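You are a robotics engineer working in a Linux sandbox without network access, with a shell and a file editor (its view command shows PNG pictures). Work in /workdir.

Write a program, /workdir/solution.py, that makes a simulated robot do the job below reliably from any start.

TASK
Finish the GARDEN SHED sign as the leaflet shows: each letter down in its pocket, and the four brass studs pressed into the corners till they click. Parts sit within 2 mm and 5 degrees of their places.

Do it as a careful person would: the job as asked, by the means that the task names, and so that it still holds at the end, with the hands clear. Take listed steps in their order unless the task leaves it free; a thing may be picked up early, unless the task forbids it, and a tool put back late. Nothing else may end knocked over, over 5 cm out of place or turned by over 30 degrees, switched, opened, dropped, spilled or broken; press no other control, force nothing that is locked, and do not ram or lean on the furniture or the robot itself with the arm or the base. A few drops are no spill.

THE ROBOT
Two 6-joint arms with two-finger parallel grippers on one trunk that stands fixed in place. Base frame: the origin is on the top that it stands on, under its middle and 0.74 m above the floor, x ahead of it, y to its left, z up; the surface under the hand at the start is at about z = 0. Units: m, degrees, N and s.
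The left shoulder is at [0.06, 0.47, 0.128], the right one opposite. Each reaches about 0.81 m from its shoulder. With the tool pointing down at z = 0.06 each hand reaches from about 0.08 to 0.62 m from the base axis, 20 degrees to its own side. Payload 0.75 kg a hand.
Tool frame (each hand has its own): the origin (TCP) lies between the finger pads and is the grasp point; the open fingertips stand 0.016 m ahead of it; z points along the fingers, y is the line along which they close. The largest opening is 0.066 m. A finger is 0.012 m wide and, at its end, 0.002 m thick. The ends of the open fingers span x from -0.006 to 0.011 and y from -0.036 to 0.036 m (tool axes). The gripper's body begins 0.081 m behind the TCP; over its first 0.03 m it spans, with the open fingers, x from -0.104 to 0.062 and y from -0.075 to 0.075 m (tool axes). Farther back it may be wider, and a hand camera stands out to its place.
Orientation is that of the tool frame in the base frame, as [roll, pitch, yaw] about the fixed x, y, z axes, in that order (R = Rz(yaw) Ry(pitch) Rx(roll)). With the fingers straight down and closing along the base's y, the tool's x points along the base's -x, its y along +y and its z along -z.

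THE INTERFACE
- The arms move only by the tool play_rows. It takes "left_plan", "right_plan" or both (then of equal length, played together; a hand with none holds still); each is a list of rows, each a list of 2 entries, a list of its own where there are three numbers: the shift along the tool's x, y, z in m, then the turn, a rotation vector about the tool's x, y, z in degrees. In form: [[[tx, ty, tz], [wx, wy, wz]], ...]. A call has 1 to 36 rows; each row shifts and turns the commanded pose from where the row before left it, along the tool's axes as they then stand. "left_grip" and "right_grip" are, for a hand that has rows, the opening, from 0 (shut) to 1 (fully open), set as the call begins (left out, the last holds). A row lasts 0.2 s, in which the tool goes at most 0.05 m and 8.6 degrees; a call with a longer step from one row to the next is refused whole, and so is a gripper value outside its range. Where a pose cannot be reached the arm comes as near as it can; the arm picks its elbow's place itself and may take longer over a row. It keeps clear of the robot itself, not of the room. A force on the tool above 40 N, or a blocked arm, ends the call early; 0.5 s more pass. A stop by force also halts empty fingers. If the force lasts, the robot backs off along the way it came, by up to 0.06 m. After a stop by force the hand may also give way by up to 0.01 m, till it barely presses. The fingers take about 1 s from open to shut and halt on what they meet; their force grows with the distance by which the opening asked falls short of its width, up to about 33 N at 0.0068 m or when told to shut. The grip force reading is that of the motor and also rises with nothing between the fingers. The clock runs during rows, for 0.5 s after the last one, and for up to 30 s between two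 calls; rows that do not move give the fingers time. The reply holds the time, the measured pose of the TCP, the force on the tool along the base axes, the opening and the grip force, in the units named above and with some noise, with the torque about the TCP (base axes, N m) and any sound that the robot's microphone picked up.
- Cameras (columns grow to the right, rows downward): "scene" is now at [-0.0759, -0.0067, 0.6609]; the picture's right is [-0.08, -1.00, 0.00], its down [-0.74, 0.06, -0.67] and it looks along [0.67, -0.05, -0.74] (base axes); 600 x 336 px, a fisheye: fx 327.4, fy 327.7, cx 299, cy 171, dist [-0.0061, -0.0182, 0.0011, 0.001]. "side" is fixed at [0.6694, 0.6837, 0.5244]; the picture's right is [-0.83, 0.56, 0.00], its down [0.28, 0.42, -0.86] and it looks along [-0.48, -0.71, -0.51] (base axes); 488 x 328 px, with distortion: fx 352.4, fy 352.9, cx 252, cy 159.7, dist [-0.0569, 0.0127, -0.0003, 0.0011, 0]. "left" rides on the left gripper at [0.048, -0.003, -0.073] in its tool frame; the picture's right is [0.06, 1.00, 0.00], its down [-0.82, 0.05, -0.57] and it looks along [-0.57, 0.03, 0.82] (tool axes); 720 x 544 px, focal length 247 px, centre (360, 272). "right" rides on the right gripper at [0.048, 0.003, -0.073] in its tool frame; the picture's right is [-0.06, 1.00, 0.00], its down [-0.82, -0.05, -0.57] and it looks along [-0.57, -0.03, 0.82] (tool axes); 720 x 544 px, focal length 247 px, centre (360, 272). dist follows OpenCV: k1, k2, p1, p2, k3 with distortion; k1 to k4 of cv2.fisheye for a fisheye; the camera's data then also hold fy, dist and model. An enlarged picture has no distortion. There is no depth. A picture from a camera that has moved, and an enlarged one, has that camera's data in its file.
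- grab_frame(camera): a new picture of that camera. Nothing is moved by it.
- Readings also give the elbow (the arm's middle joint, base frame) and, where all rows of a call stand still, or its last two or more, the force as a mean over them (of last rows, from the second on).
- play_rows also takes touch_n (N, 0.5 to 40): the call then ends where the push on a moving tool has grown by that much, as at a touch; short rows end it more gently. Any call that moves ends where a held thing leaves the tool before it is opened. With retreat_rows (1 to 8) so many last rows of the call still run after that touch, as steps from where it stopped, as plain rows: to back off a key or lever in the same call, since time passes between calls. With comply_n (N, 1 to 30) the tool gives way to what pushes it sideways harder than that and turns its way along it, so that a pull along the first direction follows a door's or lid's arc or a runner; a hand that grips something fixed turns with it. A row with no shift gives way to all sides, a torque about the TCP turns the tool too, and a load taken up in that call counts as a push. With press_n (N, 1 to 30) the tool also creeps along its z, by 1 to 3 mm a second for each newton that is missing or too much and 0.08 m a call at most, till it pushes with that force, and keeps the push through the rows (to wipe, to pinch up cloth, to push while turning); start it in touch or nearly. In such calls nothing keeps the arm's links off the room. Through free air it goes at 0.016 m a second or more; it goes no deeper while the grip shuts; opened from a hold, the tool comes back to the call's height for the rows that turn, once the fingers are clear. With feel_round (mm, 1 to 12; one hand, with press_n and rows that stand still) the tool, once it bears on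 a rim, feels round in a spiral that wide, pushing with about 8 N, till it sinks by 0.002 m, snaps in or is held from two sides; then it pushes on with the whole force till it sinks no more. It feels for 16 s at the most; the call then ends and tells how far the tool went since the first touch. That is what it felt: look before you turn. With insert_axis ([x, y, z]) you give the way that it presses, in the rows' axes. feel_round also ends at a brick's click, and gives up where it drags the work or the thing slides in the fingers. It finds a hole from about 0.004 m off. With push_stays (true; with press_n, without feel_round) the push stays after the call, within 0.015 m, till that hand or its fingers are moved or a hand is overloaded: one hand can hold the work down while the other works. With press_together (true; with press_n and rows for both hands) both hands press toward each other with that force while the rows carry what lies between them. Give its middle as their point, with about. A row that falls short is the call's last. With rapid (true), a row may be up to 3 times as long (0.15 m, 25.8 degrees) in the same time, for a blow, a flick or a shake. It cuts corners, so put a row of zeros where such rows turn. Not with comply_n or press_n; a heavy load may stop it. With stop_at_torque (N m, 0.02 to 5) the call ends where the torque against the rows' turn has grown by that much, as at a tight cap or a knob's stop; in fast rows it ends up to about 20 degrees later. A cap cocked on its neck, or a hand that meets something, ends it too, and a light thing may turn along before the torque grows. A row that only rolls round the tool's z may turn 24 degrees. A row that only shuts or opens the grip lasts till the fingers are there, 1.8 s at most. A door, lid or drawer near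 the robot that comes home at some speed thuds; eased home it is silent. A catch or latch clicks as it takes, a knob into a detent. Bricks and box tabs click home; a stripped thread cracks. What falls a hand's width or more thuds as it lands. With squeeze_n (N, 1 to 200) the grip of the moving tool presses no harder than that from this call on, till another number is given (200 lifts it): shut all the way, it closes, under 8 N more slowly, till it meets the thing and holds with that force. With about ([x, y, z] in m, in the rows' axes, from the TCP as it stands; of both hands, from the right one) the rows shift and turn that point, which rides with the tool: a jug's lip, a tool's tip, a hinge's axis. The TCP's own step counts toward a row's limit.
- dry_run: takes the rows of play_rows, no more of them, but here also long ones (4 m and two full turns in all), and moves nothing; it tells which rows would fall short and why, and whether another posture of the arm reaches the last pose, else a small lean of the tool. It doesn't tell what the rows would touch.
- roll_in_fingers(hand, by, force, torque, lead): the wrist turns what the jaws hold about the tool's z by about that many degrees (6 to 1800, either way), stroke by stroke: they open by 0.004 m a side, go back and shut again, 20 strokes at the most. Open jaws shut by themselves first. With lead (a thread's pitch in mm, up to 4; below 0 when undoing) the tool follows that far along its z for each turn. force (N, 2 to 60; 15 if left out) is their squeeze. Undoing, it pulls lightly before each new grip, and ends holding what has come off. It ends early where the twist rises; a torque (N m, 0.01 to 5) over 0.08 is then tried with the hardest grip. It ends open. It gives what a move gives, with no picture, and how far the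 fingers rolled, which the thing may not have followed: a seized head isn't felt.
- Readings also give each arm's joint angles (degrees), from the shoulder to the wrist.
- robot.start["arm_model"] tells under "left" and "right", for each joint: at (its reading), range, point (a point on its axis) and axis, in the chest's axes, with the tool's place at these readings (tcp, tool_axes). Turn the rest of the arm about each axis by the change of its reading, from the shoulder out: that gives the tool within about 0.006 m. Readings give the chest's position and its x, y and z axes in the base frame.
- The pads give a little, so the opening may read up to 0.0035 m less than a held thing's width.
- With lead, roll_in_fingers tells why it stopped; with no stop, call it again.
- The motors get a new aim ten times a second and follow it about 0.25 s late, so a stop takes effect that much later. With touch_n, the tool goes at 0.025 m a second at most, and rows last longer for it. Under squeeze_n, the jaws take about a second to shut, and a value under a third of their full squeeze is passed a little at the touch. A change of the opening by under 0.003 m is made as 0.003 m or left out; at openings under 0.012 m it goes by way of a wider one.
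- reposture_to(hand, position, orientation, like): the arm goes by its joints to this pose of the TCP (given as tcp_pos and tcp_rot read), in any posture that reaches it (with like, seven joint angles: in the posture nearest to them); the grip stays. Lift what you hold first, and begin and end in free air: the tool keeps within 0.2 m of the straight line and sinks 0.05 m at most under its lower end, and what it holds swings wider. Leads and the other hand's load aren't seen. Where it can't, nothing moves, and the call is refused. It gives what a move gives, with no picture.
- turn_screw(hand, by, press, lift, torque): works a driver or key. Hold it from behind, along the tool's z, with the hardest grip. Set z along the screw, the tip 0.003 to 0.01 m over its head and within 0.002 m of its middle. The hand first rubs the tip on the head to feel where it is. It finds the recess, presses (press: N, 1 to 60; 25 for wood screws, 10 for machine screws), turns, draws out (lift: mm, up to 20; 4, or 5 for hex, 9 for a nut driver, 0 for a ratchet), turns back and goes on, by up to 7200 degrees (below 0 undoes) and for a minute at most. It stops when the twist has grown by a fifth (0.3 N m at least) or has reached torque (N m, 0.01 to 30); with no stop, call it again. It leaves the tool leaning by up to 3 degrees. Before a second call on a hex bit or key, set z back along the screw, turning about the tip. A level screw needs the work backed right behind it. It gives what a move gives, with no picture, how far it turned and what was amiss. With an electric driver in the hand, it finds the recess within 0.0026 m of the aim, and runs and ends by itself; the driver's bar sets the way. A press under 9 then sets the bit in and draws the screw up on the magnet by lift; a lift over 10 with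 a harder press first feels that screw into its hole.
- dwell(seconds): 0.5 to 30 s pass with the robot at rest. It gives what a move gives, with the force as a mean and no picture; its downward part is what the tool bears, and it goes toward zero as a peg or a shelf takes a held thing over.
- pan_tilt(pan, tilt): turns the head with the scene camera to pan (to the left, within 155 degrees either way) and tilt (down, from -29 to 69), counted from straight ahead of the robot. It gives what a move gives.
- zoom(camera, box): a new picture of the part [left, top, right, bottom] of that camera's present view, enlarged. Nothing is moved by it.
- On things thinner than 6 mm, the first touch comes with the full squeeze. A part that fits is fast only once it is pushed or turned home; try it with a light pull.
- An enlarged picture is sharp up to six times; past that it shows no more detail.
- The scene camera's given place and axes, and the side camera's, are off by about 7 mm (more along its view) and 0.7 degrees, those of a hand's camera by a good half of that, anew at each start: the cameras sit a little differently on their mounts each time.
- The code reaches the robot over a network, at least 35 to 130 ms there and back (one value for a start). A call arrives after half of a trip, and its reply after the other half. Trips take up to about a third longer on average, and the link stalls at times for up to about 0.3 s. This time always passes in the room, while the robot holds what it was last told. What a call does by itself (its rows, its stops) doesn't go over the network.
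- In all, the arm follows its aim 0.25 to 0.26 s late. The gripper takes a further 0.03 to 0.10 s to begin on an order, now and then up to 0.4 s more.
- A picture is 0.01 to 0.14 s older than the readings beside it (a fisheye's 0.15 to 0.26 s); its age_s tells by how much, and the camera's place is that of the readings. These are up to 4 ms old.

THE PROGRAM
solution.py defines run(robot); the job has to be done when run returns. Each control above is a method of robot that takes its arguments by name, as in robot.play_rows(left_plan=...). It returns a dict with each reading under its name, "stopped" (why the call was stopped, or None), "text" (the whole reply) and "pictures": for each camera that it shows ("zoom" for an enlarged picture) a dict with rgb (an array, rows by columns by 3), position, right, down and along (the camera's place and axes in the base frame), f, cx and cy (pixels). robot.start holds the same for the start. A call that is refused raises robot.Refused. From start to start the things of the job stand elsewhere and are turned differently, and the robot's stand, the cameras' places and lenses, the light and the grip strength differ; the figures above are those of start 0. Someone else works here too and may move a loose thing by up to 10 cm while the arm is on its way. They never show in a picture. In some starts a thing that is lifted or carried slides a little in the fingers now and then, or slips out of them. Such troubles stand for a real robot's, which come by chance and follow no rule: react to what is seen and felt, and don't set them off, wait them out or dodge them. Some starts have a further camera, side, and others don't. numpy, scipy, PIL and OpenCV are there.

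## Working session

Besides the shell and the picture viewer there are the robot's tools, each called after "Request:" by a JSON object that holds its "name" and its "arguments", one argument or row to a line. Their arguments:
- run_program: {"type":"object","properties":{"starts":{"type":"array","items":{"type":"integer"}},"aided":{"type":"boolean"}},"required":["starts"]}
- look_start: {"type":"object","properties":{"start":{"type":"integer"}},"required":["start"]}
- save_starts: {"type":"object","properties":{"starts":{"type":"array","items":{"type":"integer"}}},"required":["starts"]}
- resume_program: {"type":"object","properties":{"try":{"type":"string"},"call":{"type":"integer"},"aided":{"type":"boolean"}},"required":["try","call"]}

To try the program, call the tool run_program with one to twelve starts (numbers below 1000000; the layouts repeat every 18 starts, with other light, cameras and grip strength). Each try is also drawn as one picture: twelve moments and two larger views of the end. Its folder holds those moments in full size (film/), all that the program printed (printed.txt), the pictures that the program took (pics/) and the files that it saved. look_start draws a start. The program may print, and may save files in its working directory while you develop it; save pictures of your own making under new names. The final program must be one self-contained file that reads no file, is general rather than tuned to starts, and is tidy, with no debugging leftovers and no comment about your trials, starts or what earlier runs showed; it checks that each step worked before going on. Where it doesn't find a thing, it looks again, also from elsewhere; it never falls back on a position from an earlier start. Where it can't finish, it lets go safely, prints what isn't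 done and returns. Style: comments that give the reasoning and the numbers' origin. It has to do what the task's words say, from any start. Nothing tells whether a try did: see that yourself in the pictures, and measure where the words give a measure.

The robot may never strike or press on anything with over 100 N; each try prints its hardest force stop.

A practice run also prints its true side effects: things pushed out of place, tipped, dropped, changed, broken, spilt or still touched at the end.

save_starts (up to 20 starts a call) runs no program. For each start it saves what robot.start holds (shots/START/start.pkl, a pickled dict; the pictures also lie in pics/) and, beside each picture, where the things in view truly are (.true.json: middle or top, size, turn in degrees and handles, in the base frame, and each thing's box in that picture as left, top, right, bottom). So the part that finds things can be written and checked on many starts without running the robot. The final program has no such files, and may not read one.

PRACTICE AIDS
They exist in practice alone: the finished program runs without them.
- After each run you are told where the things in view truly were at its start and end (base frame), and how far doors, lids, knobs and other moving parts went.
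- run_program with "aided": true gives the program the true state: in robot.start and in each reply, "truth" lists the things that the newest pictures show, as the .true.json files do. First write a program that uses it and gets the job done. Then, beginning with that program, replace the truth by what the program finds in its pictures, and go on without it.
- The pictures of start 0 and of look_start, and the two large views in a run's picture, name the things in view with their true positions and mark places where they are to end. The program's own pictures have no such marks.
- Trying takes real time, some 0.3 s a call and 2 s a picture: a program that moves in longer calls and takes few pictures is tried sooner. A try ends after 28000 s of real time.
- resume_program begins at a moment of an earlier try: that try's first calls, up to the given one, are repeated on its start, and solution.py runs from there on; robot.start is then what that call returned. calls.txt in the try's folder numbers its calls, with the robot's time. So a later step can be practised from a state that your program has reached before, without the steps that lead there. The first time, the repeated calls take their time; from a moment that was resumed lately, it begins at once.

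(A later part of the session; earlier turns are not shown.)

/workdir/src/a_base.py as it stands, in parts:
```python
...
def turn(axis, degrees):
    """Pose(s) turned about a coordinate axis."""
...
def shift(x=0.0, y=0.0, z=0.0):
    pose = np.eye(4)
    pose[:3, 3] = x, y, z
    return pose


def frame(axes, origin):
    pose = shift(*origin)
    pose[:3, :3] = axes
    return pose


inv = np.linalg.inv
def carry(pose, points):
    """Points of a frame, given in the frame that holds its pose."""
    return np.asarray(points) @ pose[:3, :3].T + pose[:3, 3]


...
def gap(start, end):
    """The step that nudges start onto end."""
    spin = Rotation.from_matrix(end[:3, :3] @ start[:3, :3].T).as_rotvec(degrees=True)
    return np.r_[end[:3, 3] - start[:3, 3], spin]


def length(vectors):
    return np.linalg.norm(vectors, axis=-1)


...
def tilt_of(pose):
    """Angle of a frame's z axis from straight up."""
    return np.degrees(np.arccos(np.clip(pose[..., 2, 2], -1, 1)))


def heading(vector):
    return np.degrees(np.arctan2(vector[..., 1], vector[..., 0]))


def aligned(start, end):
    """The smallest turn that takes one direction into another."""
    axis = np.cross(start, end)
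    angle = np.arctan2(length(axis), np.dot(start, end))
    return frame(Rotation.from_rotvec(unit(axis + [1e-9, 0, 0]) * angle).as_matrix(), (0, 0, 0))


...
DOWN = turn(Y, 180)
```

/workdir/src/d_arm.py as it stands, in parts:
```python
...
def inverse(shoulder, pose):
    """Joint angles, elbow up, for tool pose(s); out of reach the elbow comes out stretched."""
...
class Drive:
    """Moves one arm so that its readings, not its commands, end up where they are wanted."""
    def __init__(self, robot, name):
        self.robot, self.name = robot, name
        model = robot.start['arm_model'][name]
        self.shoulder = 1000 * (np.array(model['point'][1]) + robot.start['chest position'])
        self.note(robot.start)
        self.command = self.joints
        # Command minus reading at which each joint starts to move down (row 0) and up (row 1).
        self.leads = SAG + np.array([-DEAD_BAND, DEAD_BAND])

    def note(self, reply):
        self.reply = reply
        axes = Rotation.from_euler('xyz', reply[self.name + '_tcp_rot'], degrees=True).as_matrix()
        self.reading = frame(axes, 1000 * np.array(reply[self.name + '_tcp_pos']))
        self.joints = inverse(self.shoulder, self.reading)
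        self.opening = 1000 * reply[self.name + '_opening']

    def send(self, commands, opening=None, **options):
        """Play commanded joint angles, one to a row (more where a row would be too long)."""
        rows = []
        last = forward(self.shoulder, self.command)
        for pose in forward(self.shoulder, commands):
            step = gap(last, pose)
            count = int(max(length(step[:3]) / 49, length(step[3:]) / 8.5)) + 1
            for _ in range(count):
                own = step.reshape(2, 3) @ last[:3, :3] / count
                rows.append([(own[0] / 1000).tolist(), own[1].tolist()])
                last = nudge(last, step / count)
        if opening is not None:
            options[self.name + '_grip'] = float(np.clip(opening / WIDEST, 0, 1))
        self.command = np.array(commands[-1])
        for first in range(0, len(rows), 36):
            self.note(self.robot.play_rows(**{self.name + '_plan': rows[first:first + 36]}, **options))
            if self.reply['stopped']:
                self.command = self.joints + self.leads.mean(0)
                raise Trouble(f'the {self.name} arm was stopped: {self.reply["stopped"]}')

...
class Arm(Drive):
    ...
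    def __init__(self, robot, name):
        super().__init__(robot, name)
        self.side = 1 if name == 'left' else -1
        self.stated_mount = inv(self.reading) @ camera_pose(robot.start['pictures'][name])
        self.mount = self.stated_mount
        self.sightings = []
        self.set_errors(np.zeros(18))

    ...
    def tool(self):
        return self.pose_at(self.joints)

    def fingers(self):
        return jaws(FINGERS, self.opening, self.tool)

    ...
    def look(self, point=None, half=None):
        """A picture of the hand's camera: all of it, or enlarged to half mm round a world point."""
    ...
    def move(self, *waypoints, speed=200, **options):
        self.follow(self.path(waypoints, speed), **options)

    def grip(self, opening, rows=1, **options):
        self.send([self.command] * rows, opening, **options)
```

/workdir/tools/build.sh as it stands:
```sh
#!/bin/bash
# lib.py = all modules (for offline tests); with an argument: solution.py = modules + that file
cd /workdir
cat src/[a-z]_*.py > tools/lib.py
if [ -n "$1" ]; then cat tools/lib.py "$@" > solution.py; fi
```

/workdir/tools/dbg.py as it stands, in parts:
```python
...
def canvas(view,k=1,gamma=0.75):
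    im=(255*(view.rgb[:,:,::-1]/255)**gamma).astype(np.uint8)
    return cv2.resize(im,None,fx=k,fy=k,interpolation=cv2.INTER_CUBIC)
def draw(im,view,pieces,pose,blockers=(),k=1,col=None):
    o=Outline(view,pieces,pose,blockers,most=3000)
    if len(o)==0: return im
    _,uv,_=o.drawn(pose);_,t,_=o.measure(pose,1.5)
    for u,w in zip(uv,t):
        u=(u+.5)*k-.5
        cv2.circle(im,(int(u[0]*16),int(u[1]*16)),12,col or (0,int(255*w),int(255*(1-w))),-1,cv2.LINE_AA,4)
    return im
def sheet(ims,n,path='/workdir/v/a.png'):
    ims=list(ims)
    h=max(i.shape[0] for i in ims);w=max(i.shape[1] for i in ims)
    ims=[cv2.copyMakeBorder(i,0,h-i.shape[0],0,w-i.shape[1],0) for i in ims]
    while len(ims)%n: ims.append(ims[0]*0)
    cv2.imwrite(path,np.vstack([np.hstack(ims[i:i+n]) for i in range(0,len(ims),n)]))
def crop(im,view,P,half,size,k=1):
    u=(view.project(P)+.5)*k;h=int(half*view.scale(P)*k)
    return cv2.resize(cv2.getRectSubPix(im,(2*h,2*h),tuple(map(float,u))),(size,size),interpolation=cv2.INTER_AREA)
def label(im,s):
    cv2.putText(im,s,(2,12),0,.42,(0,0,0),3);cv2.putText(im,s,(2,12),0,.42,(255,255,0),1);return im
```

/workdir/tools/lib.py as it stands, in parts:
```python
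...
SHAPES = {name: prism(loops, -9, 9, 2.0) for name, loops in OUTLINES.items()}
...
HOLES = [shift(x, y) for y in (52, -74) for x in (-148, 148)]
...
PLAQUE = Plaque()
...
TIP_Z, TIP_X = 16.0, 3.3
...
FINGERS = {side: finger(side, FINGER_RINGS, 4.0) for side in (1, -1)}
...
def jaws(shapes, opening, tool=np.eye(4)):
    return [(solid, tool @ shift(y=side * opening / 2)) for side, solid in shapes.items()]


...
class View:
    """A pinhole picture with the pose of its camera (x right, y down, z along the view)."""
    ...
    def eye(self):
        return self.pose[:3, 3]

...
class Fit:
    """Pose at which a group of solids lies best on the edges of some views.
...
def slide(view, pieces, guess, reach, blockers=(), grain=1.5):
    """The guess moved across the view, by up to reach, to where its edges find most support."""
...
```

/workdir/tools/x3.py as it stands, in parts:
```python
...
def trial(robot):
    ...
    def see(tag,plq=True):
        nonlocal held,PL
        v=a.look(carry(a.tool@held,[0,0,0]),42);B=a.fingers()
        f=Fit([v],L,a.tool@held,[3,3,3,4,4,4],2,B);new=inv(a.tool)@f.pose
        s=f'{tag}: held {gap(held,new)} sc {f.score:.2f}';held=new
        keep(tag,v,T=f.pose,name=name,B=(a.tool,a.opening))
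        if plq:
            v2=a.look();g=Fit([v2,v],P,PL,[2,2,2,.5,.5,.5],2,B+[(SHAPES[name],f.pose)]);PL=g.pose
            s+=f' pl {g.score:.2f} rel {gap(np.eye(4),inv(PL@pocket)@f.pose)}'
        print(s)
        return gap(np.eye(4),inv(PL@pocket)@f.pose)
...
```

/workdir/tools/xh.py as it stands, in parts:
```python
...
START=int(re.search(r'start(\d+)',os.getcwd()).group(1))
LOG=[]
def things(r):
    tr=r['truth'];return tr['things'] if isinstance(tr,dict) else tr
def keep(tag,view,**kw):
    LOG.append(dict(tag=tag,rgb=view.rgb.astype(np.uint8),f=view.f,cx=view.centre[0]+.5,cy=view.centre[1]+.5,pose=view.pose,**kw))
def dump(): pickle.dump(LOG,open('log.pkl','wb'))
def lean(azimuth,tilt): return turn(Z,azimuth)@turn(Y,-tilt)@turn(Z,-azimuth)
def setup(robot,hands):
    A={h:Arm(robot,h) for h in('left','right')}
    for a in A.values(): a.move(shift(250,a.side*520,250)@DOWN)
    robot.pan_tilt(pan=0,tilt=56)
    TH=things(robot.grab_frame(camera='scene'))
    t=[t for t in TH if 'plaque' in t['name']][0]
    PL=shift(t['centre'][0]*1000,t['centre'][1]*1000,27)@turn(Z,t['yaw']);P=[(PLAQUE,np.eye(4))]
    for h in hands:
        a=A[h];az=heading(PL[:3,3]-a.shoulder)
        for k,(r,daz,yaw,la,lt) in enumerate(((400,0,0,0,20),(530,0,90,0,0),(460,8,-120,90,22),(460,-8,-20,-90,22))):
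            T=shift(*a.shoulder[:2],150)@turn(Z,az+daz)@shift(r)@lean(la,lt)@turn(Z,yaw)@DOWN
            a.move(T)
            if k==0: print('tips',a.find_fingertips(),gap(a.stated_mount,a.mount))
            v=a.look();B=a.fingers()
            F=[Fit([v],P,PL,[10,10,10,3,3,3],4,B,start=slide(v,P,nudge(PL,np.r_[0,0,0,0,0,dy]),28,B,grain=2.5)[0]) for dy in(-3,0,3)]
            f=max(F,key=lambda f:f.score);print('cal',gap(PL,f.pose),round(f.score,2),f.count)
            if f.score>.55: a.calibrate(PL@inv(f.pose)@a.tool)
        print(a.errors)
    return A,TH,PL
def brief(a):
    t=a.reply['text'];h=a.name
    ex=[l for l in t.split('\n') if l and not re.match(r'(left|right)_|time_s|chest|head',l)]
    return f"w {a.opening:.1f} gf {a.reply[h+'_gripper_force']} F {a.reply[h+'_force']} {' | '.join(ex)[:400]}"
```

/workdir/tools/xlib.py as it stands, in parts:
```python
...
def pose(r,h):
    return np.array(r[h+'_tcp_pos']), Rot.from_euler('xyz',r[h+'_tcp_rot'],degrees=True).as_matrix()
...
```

```bash
cd /workdir && python - <<'E'
s=open('src/d_arm.py').read()
s=s.replace('''    def send(self, commands''','''    def reposture(self, pose):
        """Go by the joints to a pose in the readings' terms; the command is then known exactly."""
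        self.command = inverse(self.shoulder, pose)
        signs = [-self.side, 1, 1, -self.side, 1, -self.side]
        self.note(self.robot.reposture_to(
            hand=self.name, position=(pose[:3, 3] / 1000).tolist(),
            orientation=Rotation.from_matrix(pose[:3, :3]).as_euler('xyz', degrees=True).tolist(),
            like=np.insert(self.command * signs, 2, 0).tolist()))

    def send(self, commands''')
s=s.replace("""        self.robot, self.name = robot, name
""","""        self.robot, self.name = robot, name
        self.side = 1 if name == 'left' else -1
""").replace("""        super().__init__(robot, name)
        self.side = 1 if name == 'left' else -1
""","""        super().__init__(robot, name)
""")
open('src/d_arm.py','w').write(s)
s=open('tools/xh.py').read()
s=s.replace("a.move(shift(250,a.side*520,250)@DOWN)","a.reposture(shift(250,a.side*520,250)@DOWN)")
s=s.replace("def dump(): pickle.dump(LOG,open('log.pkl','wb'))","""CTL=[]
_follow=Drive.follow
def follow(s,path,free=True,**k):
    q0=s.joints;_follow(s,path,free,**k);CTL.append(dict(h=s.name,q0=q0,path=np.array(path),cmd=s.command,got=s.joints,free=free))
Drive.follow=follow
def dump(): pickle.dump(LOG,open('log.pkl','wb'));pickle.dump(CTL,open('ctl.pkl','wb'))""")
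s=s.replace("time_s|chest|head","time_s|chest|head|\\w+ joints allow")
s=s.replace("print('cal',gap(PL,f.pose),round(f.score,2),f.count)","").replace("        print(a.errors)\n","")
open('tools/xh.py','w').write(s)
E
cat > tools/x4.py <<'E'
def run(robot):
    try: trial(robot)
    except Trouble as e: print(e)
    finally: dump()
def trial(robot):
    A,TH,PL=setup(robot,['right']);a=A['right'];P=[(PLAQUE,np.eye(4))]
    L=[(SHAPES['stud'],np.eye(4))];held=None
    def axis(T): return f'{T[:3,3]} tilt {tilt_of(T):.1f} az {heading(T[:3,2]):.0f}'
    def pick(T,G,w=30):
        nonlocal held
        a.move(shift(z=90)@T@G,opening=w)
        a.move(T@G@shift(z=-30),speed=100)
        v=a.look(T[:3,3],25);f=Fit([v],L,T,[5,5,1.5,1,1,10],1,a.fingers(),start=slide(v,L,T,8,a.fingers(),.7)[0]);keep('pre',v,T=f.pose,name='stud',B=(a.tool,a.opening))
        print('stud',gap(T,f.pose)[:3],round(f.score,2));T=shift(*f.pose[:3,3]-T[:3,3])@T
        a.move(T@G@shift(z=-10),speed=60)
        a.move(T@G,speed=30);print('err',gap(T@G,a.tool))
        a.grip(0);print('shut',gap(T@G,a.tool)[:3],brief(a))
        held=inv(a.tool)@T;see('shut')
        a.move(shift(z=15)@a.tool,speed=30,free=False);print('pulled',brief(a))
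        a.move(shift(z=40)@a.tool,speed=100);see('lift')
    def see(tag,hole=None):
        nonlocal held,PL
        v=a.look(carry(a.tool@held,[0,0,0]),25);B=a.fingers();T=a.tool@held
        f=Fit([v],L,T,[2,2,2,5,5,5],1,B);new=inv(a.tool)@f.pose
        s=f'{tag}: held {gap(held,new)} sc {f.score:.2f}';held=new
        keep(tag,v,T=f.pose,name='stud',B=(a.tool,a.opening))
        if hole is not None:
            v2=a.look();g=Fit([v2,v],P,PL,[2,2,2,.5,.5,.5],2,B+[(SHAPES['stud'],f.pose)]);PL=g.pose
            s+=f' pl {g.score:.2f} peg {carry(inv(PL@hole)@f.pose,[0,0,-10.5])} tilt {tilt_of(f.pose):.1f}'
        print(s)
    def grasp(T,yaw,tl,depth=2):
        c=T[:3,3]
        return inv(T)@shift(*c)@turn(Z,yaw)@DOWN@turn(Y,tl)@shift(-TIP_X,0,-TIP_Z+depth)
    def insert(hole):
        R=a.tool@held;R=aligned(R[:3,2],[0,0,1])@frame(R[:3,:3],(0,0,0))
        goal=lambda z: shift(*carry(PL@hole,[0,0,10.5+z]))@aligned((R@inv(held0)@held)[:3,2],[0,0,1])@R@inv(held0)
        held0=held
        rel=lambda: carry(inv(PL@hole)@a.tool@held,[0,0,-10.5])
        a.move(goal(45));a.move(goal(18),speed=80);see('hover',hole)
        a.move(goal(8),speed=40);a.move(goal(3),speed=25);print(' at3',rel())
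        for z in (-3,-6,-9,-13,-18):
            a.move(goal(z),speed=15,free=False);print(' down',z,rel(),brief(a))
            if 'click' in a.reply['text']: break
        see('down',hole)
        a.grip(28);see('open',hole);T=a.tool@held
        a.move(shift(z=40)@a.tool,speed=60);v=a.look(T[:3,3],25);keep('end',v,T=T,name='stud',B=(a.tool,a.opening))
        return T
    hole=min(HOLES,key=lambda h:abs(length(carry(PL@h,[0,0,0])-a.shoulder)-480))
    if START in(37,38):
        t=[t for t in TH if 'stud' in t['name'] and t['centre'][1]<0 and t['centre'][2]>.015][0]
        T=shift(*np.array(t['centre'])*1000+[0,0,1.2])
        pick(T,grasp(T,0,0 if START==37 else -22));T=insert(hole)
        if START==37:
            a.grip(0,rows=2);c=T[:3,3]
            at=lambda z: shift(*c+[0,0,8+z])@DOWN@shift(-TIP_X,0,-TIP_Z)
            a.move(at(12),speed=60)
            for z in (4,-2,-5,-8,-11):
                a.move(at(z),speed=15,free=z>0);print(' press',z,gap(at(0),a.tool)[:3],brief(a))
            a.move(at(40));a.grip(30);v=a.look(T[:3,3],25);keep('end',v,T=T,name='stud',B=(a.tool,a.opening))
    else:
        t=[t for t in TH if 'stud' in t['name'] and t['centre'][1]<0 and t['tilt']>170][0]
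        T=shift(*np.array(t['centre'])*1000+[0,0,-1.2])@turn(Y,180)
        az=heading(T[:3,3]-a.shoulder)
        pick(T,grasp(T,az+180,-35,2))
        spot=np.array([190,-190,0.]);az=heading(spot-a.shoulder)+180
        def put(tl):
            R=turn(Z,az)@DOWN@turn(Y,tl);S=R@held;low=carry(frame(S[:3,:3],(0,0,0)),SHAPES['stud'].corners)[:,2].min()
            at=lambda z: shift(*spot-S[:3,3]+[0,0,z-low])@R
            a.move(at(60));a.move(at(10),speed=80);a.move(at(4),speed=30);print(' put',gap(at(0),a.tool)[:3]);a.move(at(-1),speed=20,free=False);print(' put',gap(at(0),a.tool)[:3],axis(a.tool@held),brief(a))
            see('put');T=a.tool@held;a.grip(28);v=a.look(T[:3,3],25);keep('rel',v,T=T,name='stud',B=(a.tool,a.opening))
            a.move(a.tool@shift(z=-40),speed=60);r=robot.grab_frame(camera='right');keep('end',a.look(T[:3,3],25),T=T,name='stud',B=(a.tool,a.opening))
            t=min([t for t in things(r) if 'stud' in t['name']],key=lambda t:length(np.array(t['centre'])*1000-spot));print('  truly',t['centre'],t['tilt'],t['yaw'],brief(a))
            return shift(*T[:2,3],9.5)@turn(Z,heading(T[:3,2]))@turn(Y,t['tilt'])
        T=put(35)
        pick(T,grasp(T,az,-22,2));T=put(22)
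        pick(T,grasp(T,az,-24,2));insert(hole)
E
tools/build.sh tools/xh.py tools/x4.py
```

```text
(no output)
```

Request:
{"name": "run_program", "arguments": {
  "starts": [36,37,38],
  "aided": true
}}

```text
start 36: the program ran to its end; ended at 54 s after 26 calls; force stops 1, the hardest at 40 N; side effects: none; picture: runs/011_start36/film.png
truly, at the start (base frame, m): shed plaque middle [0.39, -0.055, 0.014], turned -90.0 degrees; cut g letter middle [0.398, -0.289, 0.026], turned 163.0 degrees; cut a letter middle [0.503, 0.186, 0.026], turned 51.0 degrees; cut r letter middle [0.258, 0.298, 0.026], turned -117.0 degrees; cut d letter middle [0.265, -0.276, 0.026], turned 81.0 degrees; cut e letter middle [0.344, 0.26, 0.026], turned -112.0 degrees; cut n letter middle [0.24, 0.2, 0.018], turned 166.0 degrees; cut s letter middle [0.288, -0.352, 0.026], turned -121.0 degrees; cut h letter middle [0.518, -0.387, 0.023], turned 116.0 degrees; cut e letter middle [0.294, -0.431, 0.019], turned 164.0 degrees; cut d letter middle [0.382, 0.193, 0.026], turned -92.0 degrees; brass corner stud middle [0.455, 0.327, 0.009], turned -179.0 degrees; brass corner stud middle [0.425, 0.126, 0.009], turned 171.0 degrees; brass corner stud middle [0.48, -0.3, 0.02], turned -90.0 degrees; brass corner stud middle [0.471, -0.229, 0.009], turned 28.0 degrees; letter board middle [0.38, 0.23, 0.009], turned -90.0 degrees
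truly, at the end (base frame, m): 
tips True [-0.96 -2.24 -2.82 -0.03 -0.26  0.08]
stud [-0.13  0.2  -0.48] 0.77
err [  8.03  -7.49   2.56 -11.13 -11.29 -19.68]
shut [ 8.03 -7.49  2.56] w 0.0 gf 23.3 F [-5.0, -2.0, -0.2] 
shut: held [ 1.11 -0.95  0.32 -0.7  -0.37  0.32] sc 0.47
pulled w 0.0 gf 23.8 F [5.5, 2.4, -1.8] 
lift: held [ 0.45  0.15  0.23 -0.12 -0.29 -0.06] sc 0.15
the right arm was stopped: stopped in row 4 (right hand): the force on the tool passed its limit at 40 N (the readings are from after the stop); the commanded pose is now the measured one

start 37: the program ran to its end; ended at 75 s after 51 calls; force stops 0; side effects: none; picture: runs/011_start37/film.png
truly, at the start (base frame, m): shed plaque middle [0.345, -0.057, 0.014], turned 18.0 degrees; cut g letter middle [0.386, -0.277, 0.026], turned 17.0 degrees; cut a letter middle [0.367, 0.297, 0.026], turned 10.0 degrees; cut r letter middle [0.268, 0.306, 0.026], turned -18.0 degrees; cut d letter middle [0.432, -0.34, 0.026], turned -96.0 degrees; cut e letter middle [0.418, 0.155, 0.026], turned 109.0 degrees; cut n letter middle [0.327, 0.2, 0.026], turned 115.0 degrees; cut s letter middle [0.26, -0.275, 0.026], turned 148.0 degrees; cut h letter middle [0.372, -0.405, 0.026], turned 25.0 degrees; cut e letter middle [0.3, -0.401, 0.026], turned 21.0 degrees; cut d letter middle [0.477, 0.203, 0.026], turned -2.0 degrees; brass corner stud middle [0.48, 0.27, 0.02], turned -90.0 degrees; brass corner stud middle [0.546, 0.296, 0.009], turned 56.0 degrees; brass corner stud middle [0.48, -0.3, 0.02], turned -90.0 degrees; letter board middle [0.38, 0.23, 0.009], turned -90.0 degrees; spelling board middle [0.38, -0.34, 0.009], turned -90.0 degrees
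truly, at the end (base frame, m): shed plaque middle [0.345, -0.057, 0.014], turned 18.0 degrees; cut g letter middle [0.386, -0.277, 0.026], turned 17.0 degrees; cut a letter middle [0.367, 0.297, 0.026], turned 10.0 degrees; cut r letter middle [0.268, 0.306, 0.026], turned -18.0 degrees; cut d letter middle [0.432, -0.34, 0.026], turned -96.0 degrees; cut e letter middle [0.418, 0.155, 0.026], turned 109.0 degrees; cut n letter middle [0.327, 0.2, 0.026], turned 115.0 degrees; cut s letter middle [0.26, -0.275, 0.026], turned 148.0 degrees; cut h letter middle [0.372, -0.405, 0.026], turned 25.0 degrees; cut e letter middle [0.3, -0.401, 0.026], turned 21.0 degrees; cut d letter middle [0.477, 0.203, 0.026], turned -2.0 degrees; brass corner stud middle [0.48, 0.27, 0.02], turned -90.0 degrees; brass corner stud middle [0.546, 0.296, 0.009], turned 56.0 degrees; brass corner stud middle [0.188, -0.054, 0.03], turned -89.0 degrees; letter board middle [0.38, 0.23, 0.009], turned -90.0 degrees; spelling board middle [0.38, -0.34, 0.009], turned -90.0 degrees
tips True [-4.07  1.49  4.06  0.29 -0.    0.11]
stud [-0.99 -1.35 -1.98] 0.92
err [-0.1  -0.41 -0.02 -0.06 -0.01 -0.07]
shut [ 0.09 -0.71 -0.12] w 16.5 gf 30.3 F [2.5, 0.5, 10.0] 
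shut: held [ 0.37 -0.84 -0.9  -0.33  0.39 -0.11] sc 0.96
pulled w 16.5 gf 29.7 F [0.2, -0.7, -4.1] 
lift: held [-0.06  0.    0.18 -0.42 -1.37 -0.06] sc 0.91
hover: held [ 0.36  0.01 -0.6   0.05  0.51 -0.32] sc 0.96 pl 0.81 peg [-1.47  0.25 18.52] tilt 0.5
 at3 [-0.44 -0.33  3.57]
 down -3 [-0.17 -0.03 -2.28] w 16.5 gf 30.1 F [-0.5, 1.0, 1.9] 
 down -6 [-0.1  -0.16 -5.51] w 16.5 gf 30.1 F [1.2, 1.0, 6.2] 
 down -9 [ 0.01  0.16 -5.6 ] w 16.5 gf 29.5 F [2.8, 0.3, 12.2] 
 down -13 [-0.05  0.47 -6.9 ] w 16.5 gf 30.4 F [1.9, -3.2, 18.4] 
 down -18 [-0.01  0.57 -6.96] w 16.5 gf 29.6 F [-2.6, -6.2, 23.4] 
down: held [-0.18 -0.04 -0.83  0.04  0.42 -0.  ] sc 0.97 pl 0.78 peg [ 0.27  0.33 -6.11] tilt 0.8
open: held [ 0.23  0.04  0.01  0.14 -0.54  0.2 ] sc 0.95 pl 0.78 peg [ 0.31  0.23 -6.  ] tilt 0.4
 press 4 [-0.29 -0.01  3.58] w 0.0 gf 23.5 F [0.4, 0.4, 1.8] 
 press -2 [0.02 0.99 1.  ] w 0.0 gf 23.5 F [-0.7, -1.3, 8.5] 
 press -5 [0.23 1.69 0.42] w 0.0 gf 24.4 F [0.3, -1.0, 15.5] 
 press -8 [-0.08  0.48  0.03] w 0.0 gf 23.9 F [-1.2, -3.2, 19.7] heard: snap
 press -11 [-0.18  0.48  0.04] w 0.0 gf 23.6 F [-1.7, -6.0, 22.9]

start 38: the program ran to its end; ended at 56 s after 41 calls; force stops 0; side effects: none; picture: runs/011_start38/film.png
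truly, at the start (base frame, m): shed plaque middle [0.36, -0.101, 0.014], turned 5.0 degrees; cut g letter middle [0.497, -0.433, 0.017], turned 90.0 degrees; cut a letter middle [0.339, 0.294, 0.026], turned 176.0 degrees; cut r letter middle [0.269, 0.318, 0.022], turned -41.0 degrees; cut d letter middle [0.429, -0.291, 0.026], turned -148.0 degrees; cut e letter middle [0.261, 0.235, 0.026], turned -61.0 degrees; cut n letter middle [0.244, 0.143, 0.021], turned -43.0 degrees; cut s letter middle [0.285, -0.403, 0.026], turned -124.0 degrees; cut h letter middle [0.297, -0.238, 0.017], turned -67.0 degrees; cut e letter middle [0.466, -0.364, 0.026], turned 65.0 degrees; cut d letter middle [0.432, 0.23, 0.026], turned -104.0 degrees; brass corner stud middle [0.489, 0.359, 0.009], turned -172.0 degrees; brass corner stud middle [0.48, 0.19, 0.02], turned -90.0 degrees; brass corner stud middle [0.48, -0.3, 0.02], turned -90.0 degrees; brass corner stud middle [0.542, -0.263, 0.009], turned -69.0 degrees; letter board middle [0.38, 0.23, 0.009], turned -90.0 degrees
truly, at the end (base frame, m): shed plaque middle [0.36, -0.101, 0.014], turned 5.0 degrees; cut g letter middle [0.497, -0.434, 0.017], turned 90.0 degrees; cut a letter middle [0.339, 0.294, 0.026], turned 176.0 degrees; cut r letter middle [0.269, 0.318, 0.022], turned -41.0 degrees; cut d letter middle [0.429, -0.291, 0.026], turned -148.0 degrees; cut e letter middle [0.261, 0.235, 0.026], turned -61.0 degrees; cut n letter middle [0.244, 0.143, 0.021], turned -43.0 degrees; cut s letter middle [0.285, -0.403, 0.026], turned -124.0 degrees; cut h letter middle [0.297, -0.238, 0.017], turned -67.0 degrees; cut e letter middle [0.466, -0.364, 0.026], turned 65.0 degrees; cut d letter middle [0.432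, 0.23, 0.026], turned -104.0 degrees; brass corner stud middle [0.489, 0.359, 0.009], turned -172.0 degrees; brass corner stud middle [0.48, 0.19, 0.02], turned -90.0 degrees; brass corner stud middle [0.209, -0.061, 0.03], turned -89.0 degrees; brass corner stud middle [0.542, -0.263, 0.009], turned -69.0 degrees; spelling board middle [0.38, -0.34, 0.009], turned -90.0 degrees
tips True [ 2.01  2.61 -1.13 -0.28 -0.1   0.14]
stud [ 2.43 -1.11 -1.63] 0.93
err [ 0.05  0.42  2.68  0.28 -0.15  0.18]
shut [ 1.16 -0.42  2.68] w 16.5 gf 26.5 F [-5.0, -2.0, 4.0] 
shut: held [-1.11 -0.46 -0.87  0.68 -0.44 -0.14] sc 0.83
pulled w 16.5 gf 26.5 F [-0.9, 0.0, -4.9] 
lift: held [ 0.26  0.09 -0.66 -0.64 -0.83  0.19] sc 0.95
hover: held [ 0.21  0.03 -0.42  0.01 -0.19  0.01] sc 0.96 pl 0.77 peg [-0.28  0.93 19.16] tilt 0.3
 at3 [-0.95 -0.87  2.78]
 down -3 [ 0.7  -0.17 -3.31] w 16.5 gf 25.9 F [0.0, 0.8, 3.2] 
 down -6 [ 0.64 -0.02 -4.5 ] w 16.5 gf 26.1 F [1.9, 1.9, 2.0] 
 down -9 [ 0.84  0.1  -6.1 ] w 16.5 gf 25.7 F [-0.2, 0.8, 8.3] 
 down -13 [ 1.18  0.28 -6.31] w 16.5 gf 26.2 F [-1.5, -4.7, 14.7] 
 down -18 [ 1.04  0.09 -6.84] w 16.5 gf 26.5 F [-3.5, -6.6, 23.3] heard: snap
down: held [ 0.05 -0.18  0.07  1.95  0.14 -0.95] sc 0.90 pl 0.72 peg [ 0.42 -0.42 -6.98] tilt 1.8
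open: held [ 0.17  0.2   0.41 -1.32  1.32  1.14] sc 0.35 pl 0.71 peg [ 0.39  5.22 -6.96] tilt 1.2
```

```bash
cd /workdir && head -30 runs/011_start36/printed.txt; echo; head -12 runs/011_start37/printed.txt; cat > tools/show.py <<'E'
from dbg import *
ims=[]
for d in sys.argv[1:]:
  for l in pickle.load(open(f'/workdir/runs/{d}/log.pkl','rb')):
    if 'T' not in l: continue
    v=View(l,l['pose']);im=draw(canvas(v,gamma=.6),v,[(SHAPES[l['name']],np.eye(4))],l['T'],jaws(FINGERS,l['B'][1],l['B'][0]))
    ims.append(label(crop(im,v,l['T'][:3,3],20 if l['name']=='stud' else 38,220),d[-2:]+' '+l['tag']))
sheet(ims,8)
E
python tools/show.py 011_start36 011_start37 011_start38
```

```text
tips True [-0.96 -2.24 -2.82 -0.03 -0.26  0.08]
stud [-0.13  0.2  -0.48] 0.77
err [  8.03  -7.49   2.56 -11.13 -11.29 -19.68]
shut [ 8.03 -7.49  2.56] w 0.0 gf 23.3 F [-5.0, -2.0, -0.2] 
shut: held [ 1.11 -0.95  0.32 -0.7  -0.37  0.32] sc 0.47
pulled w 0.0 gf 23.8 F [5.5, 2.4, -1.8] 
lift: held [ 0.45  0.15  0.23 -0.12 -0.29 -0.06] sc 0.15
the right arm was stopped: stopped in row 4 (right hand): the force on the tool passed its limit at 40 N (the readings are from after the stop); the commanded pose is now the measured one

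tips True [-4.07  1.49  4.06  0.29 -0.    0.11]
stud [-0.99 -1.35 -1.98] 0.92
err [-0.1  -0.41 -0.02 -0.06 -0.01 -0.07]
shut [ 0.09 -0.71 -0.12] w 16.5 gf 30.3 F [2.5, 0.5, 10.0] 
shut: held [ 0.37 -0.84 -0.9  -0.33  0.39 -0.11] sc 0.96
pulled w 16.5 gf 29.7 F [0.2, -0.7, -4.1] 
lift: held [-0.06  0.    0.18 -0.42 -1.37 -0.06] sc 0.91
hover: held [ 0.36  0.01 -0.6   0.05  0.51 -0.32] sc 0.96 pl 0.81 peg [-1.47  0.25 18.52] tilt 0.5
 at3 [-0.44 -0.33  3.57]
 down -3 [-0.17 -0.03 -2.28] w 16.5 gf 30.1 F [-0.5, 1.0, 1.9] 
 down -6 [-0.1  -0.16 -5.51] w 16.5 gf 30.1 F [1.2, 1.0, 6.2] 
 down -9 [ 0.01  0.16 -5.6 ] w 16.5 gf 29.5 F [2.8, 0.3, 12.2] 
```

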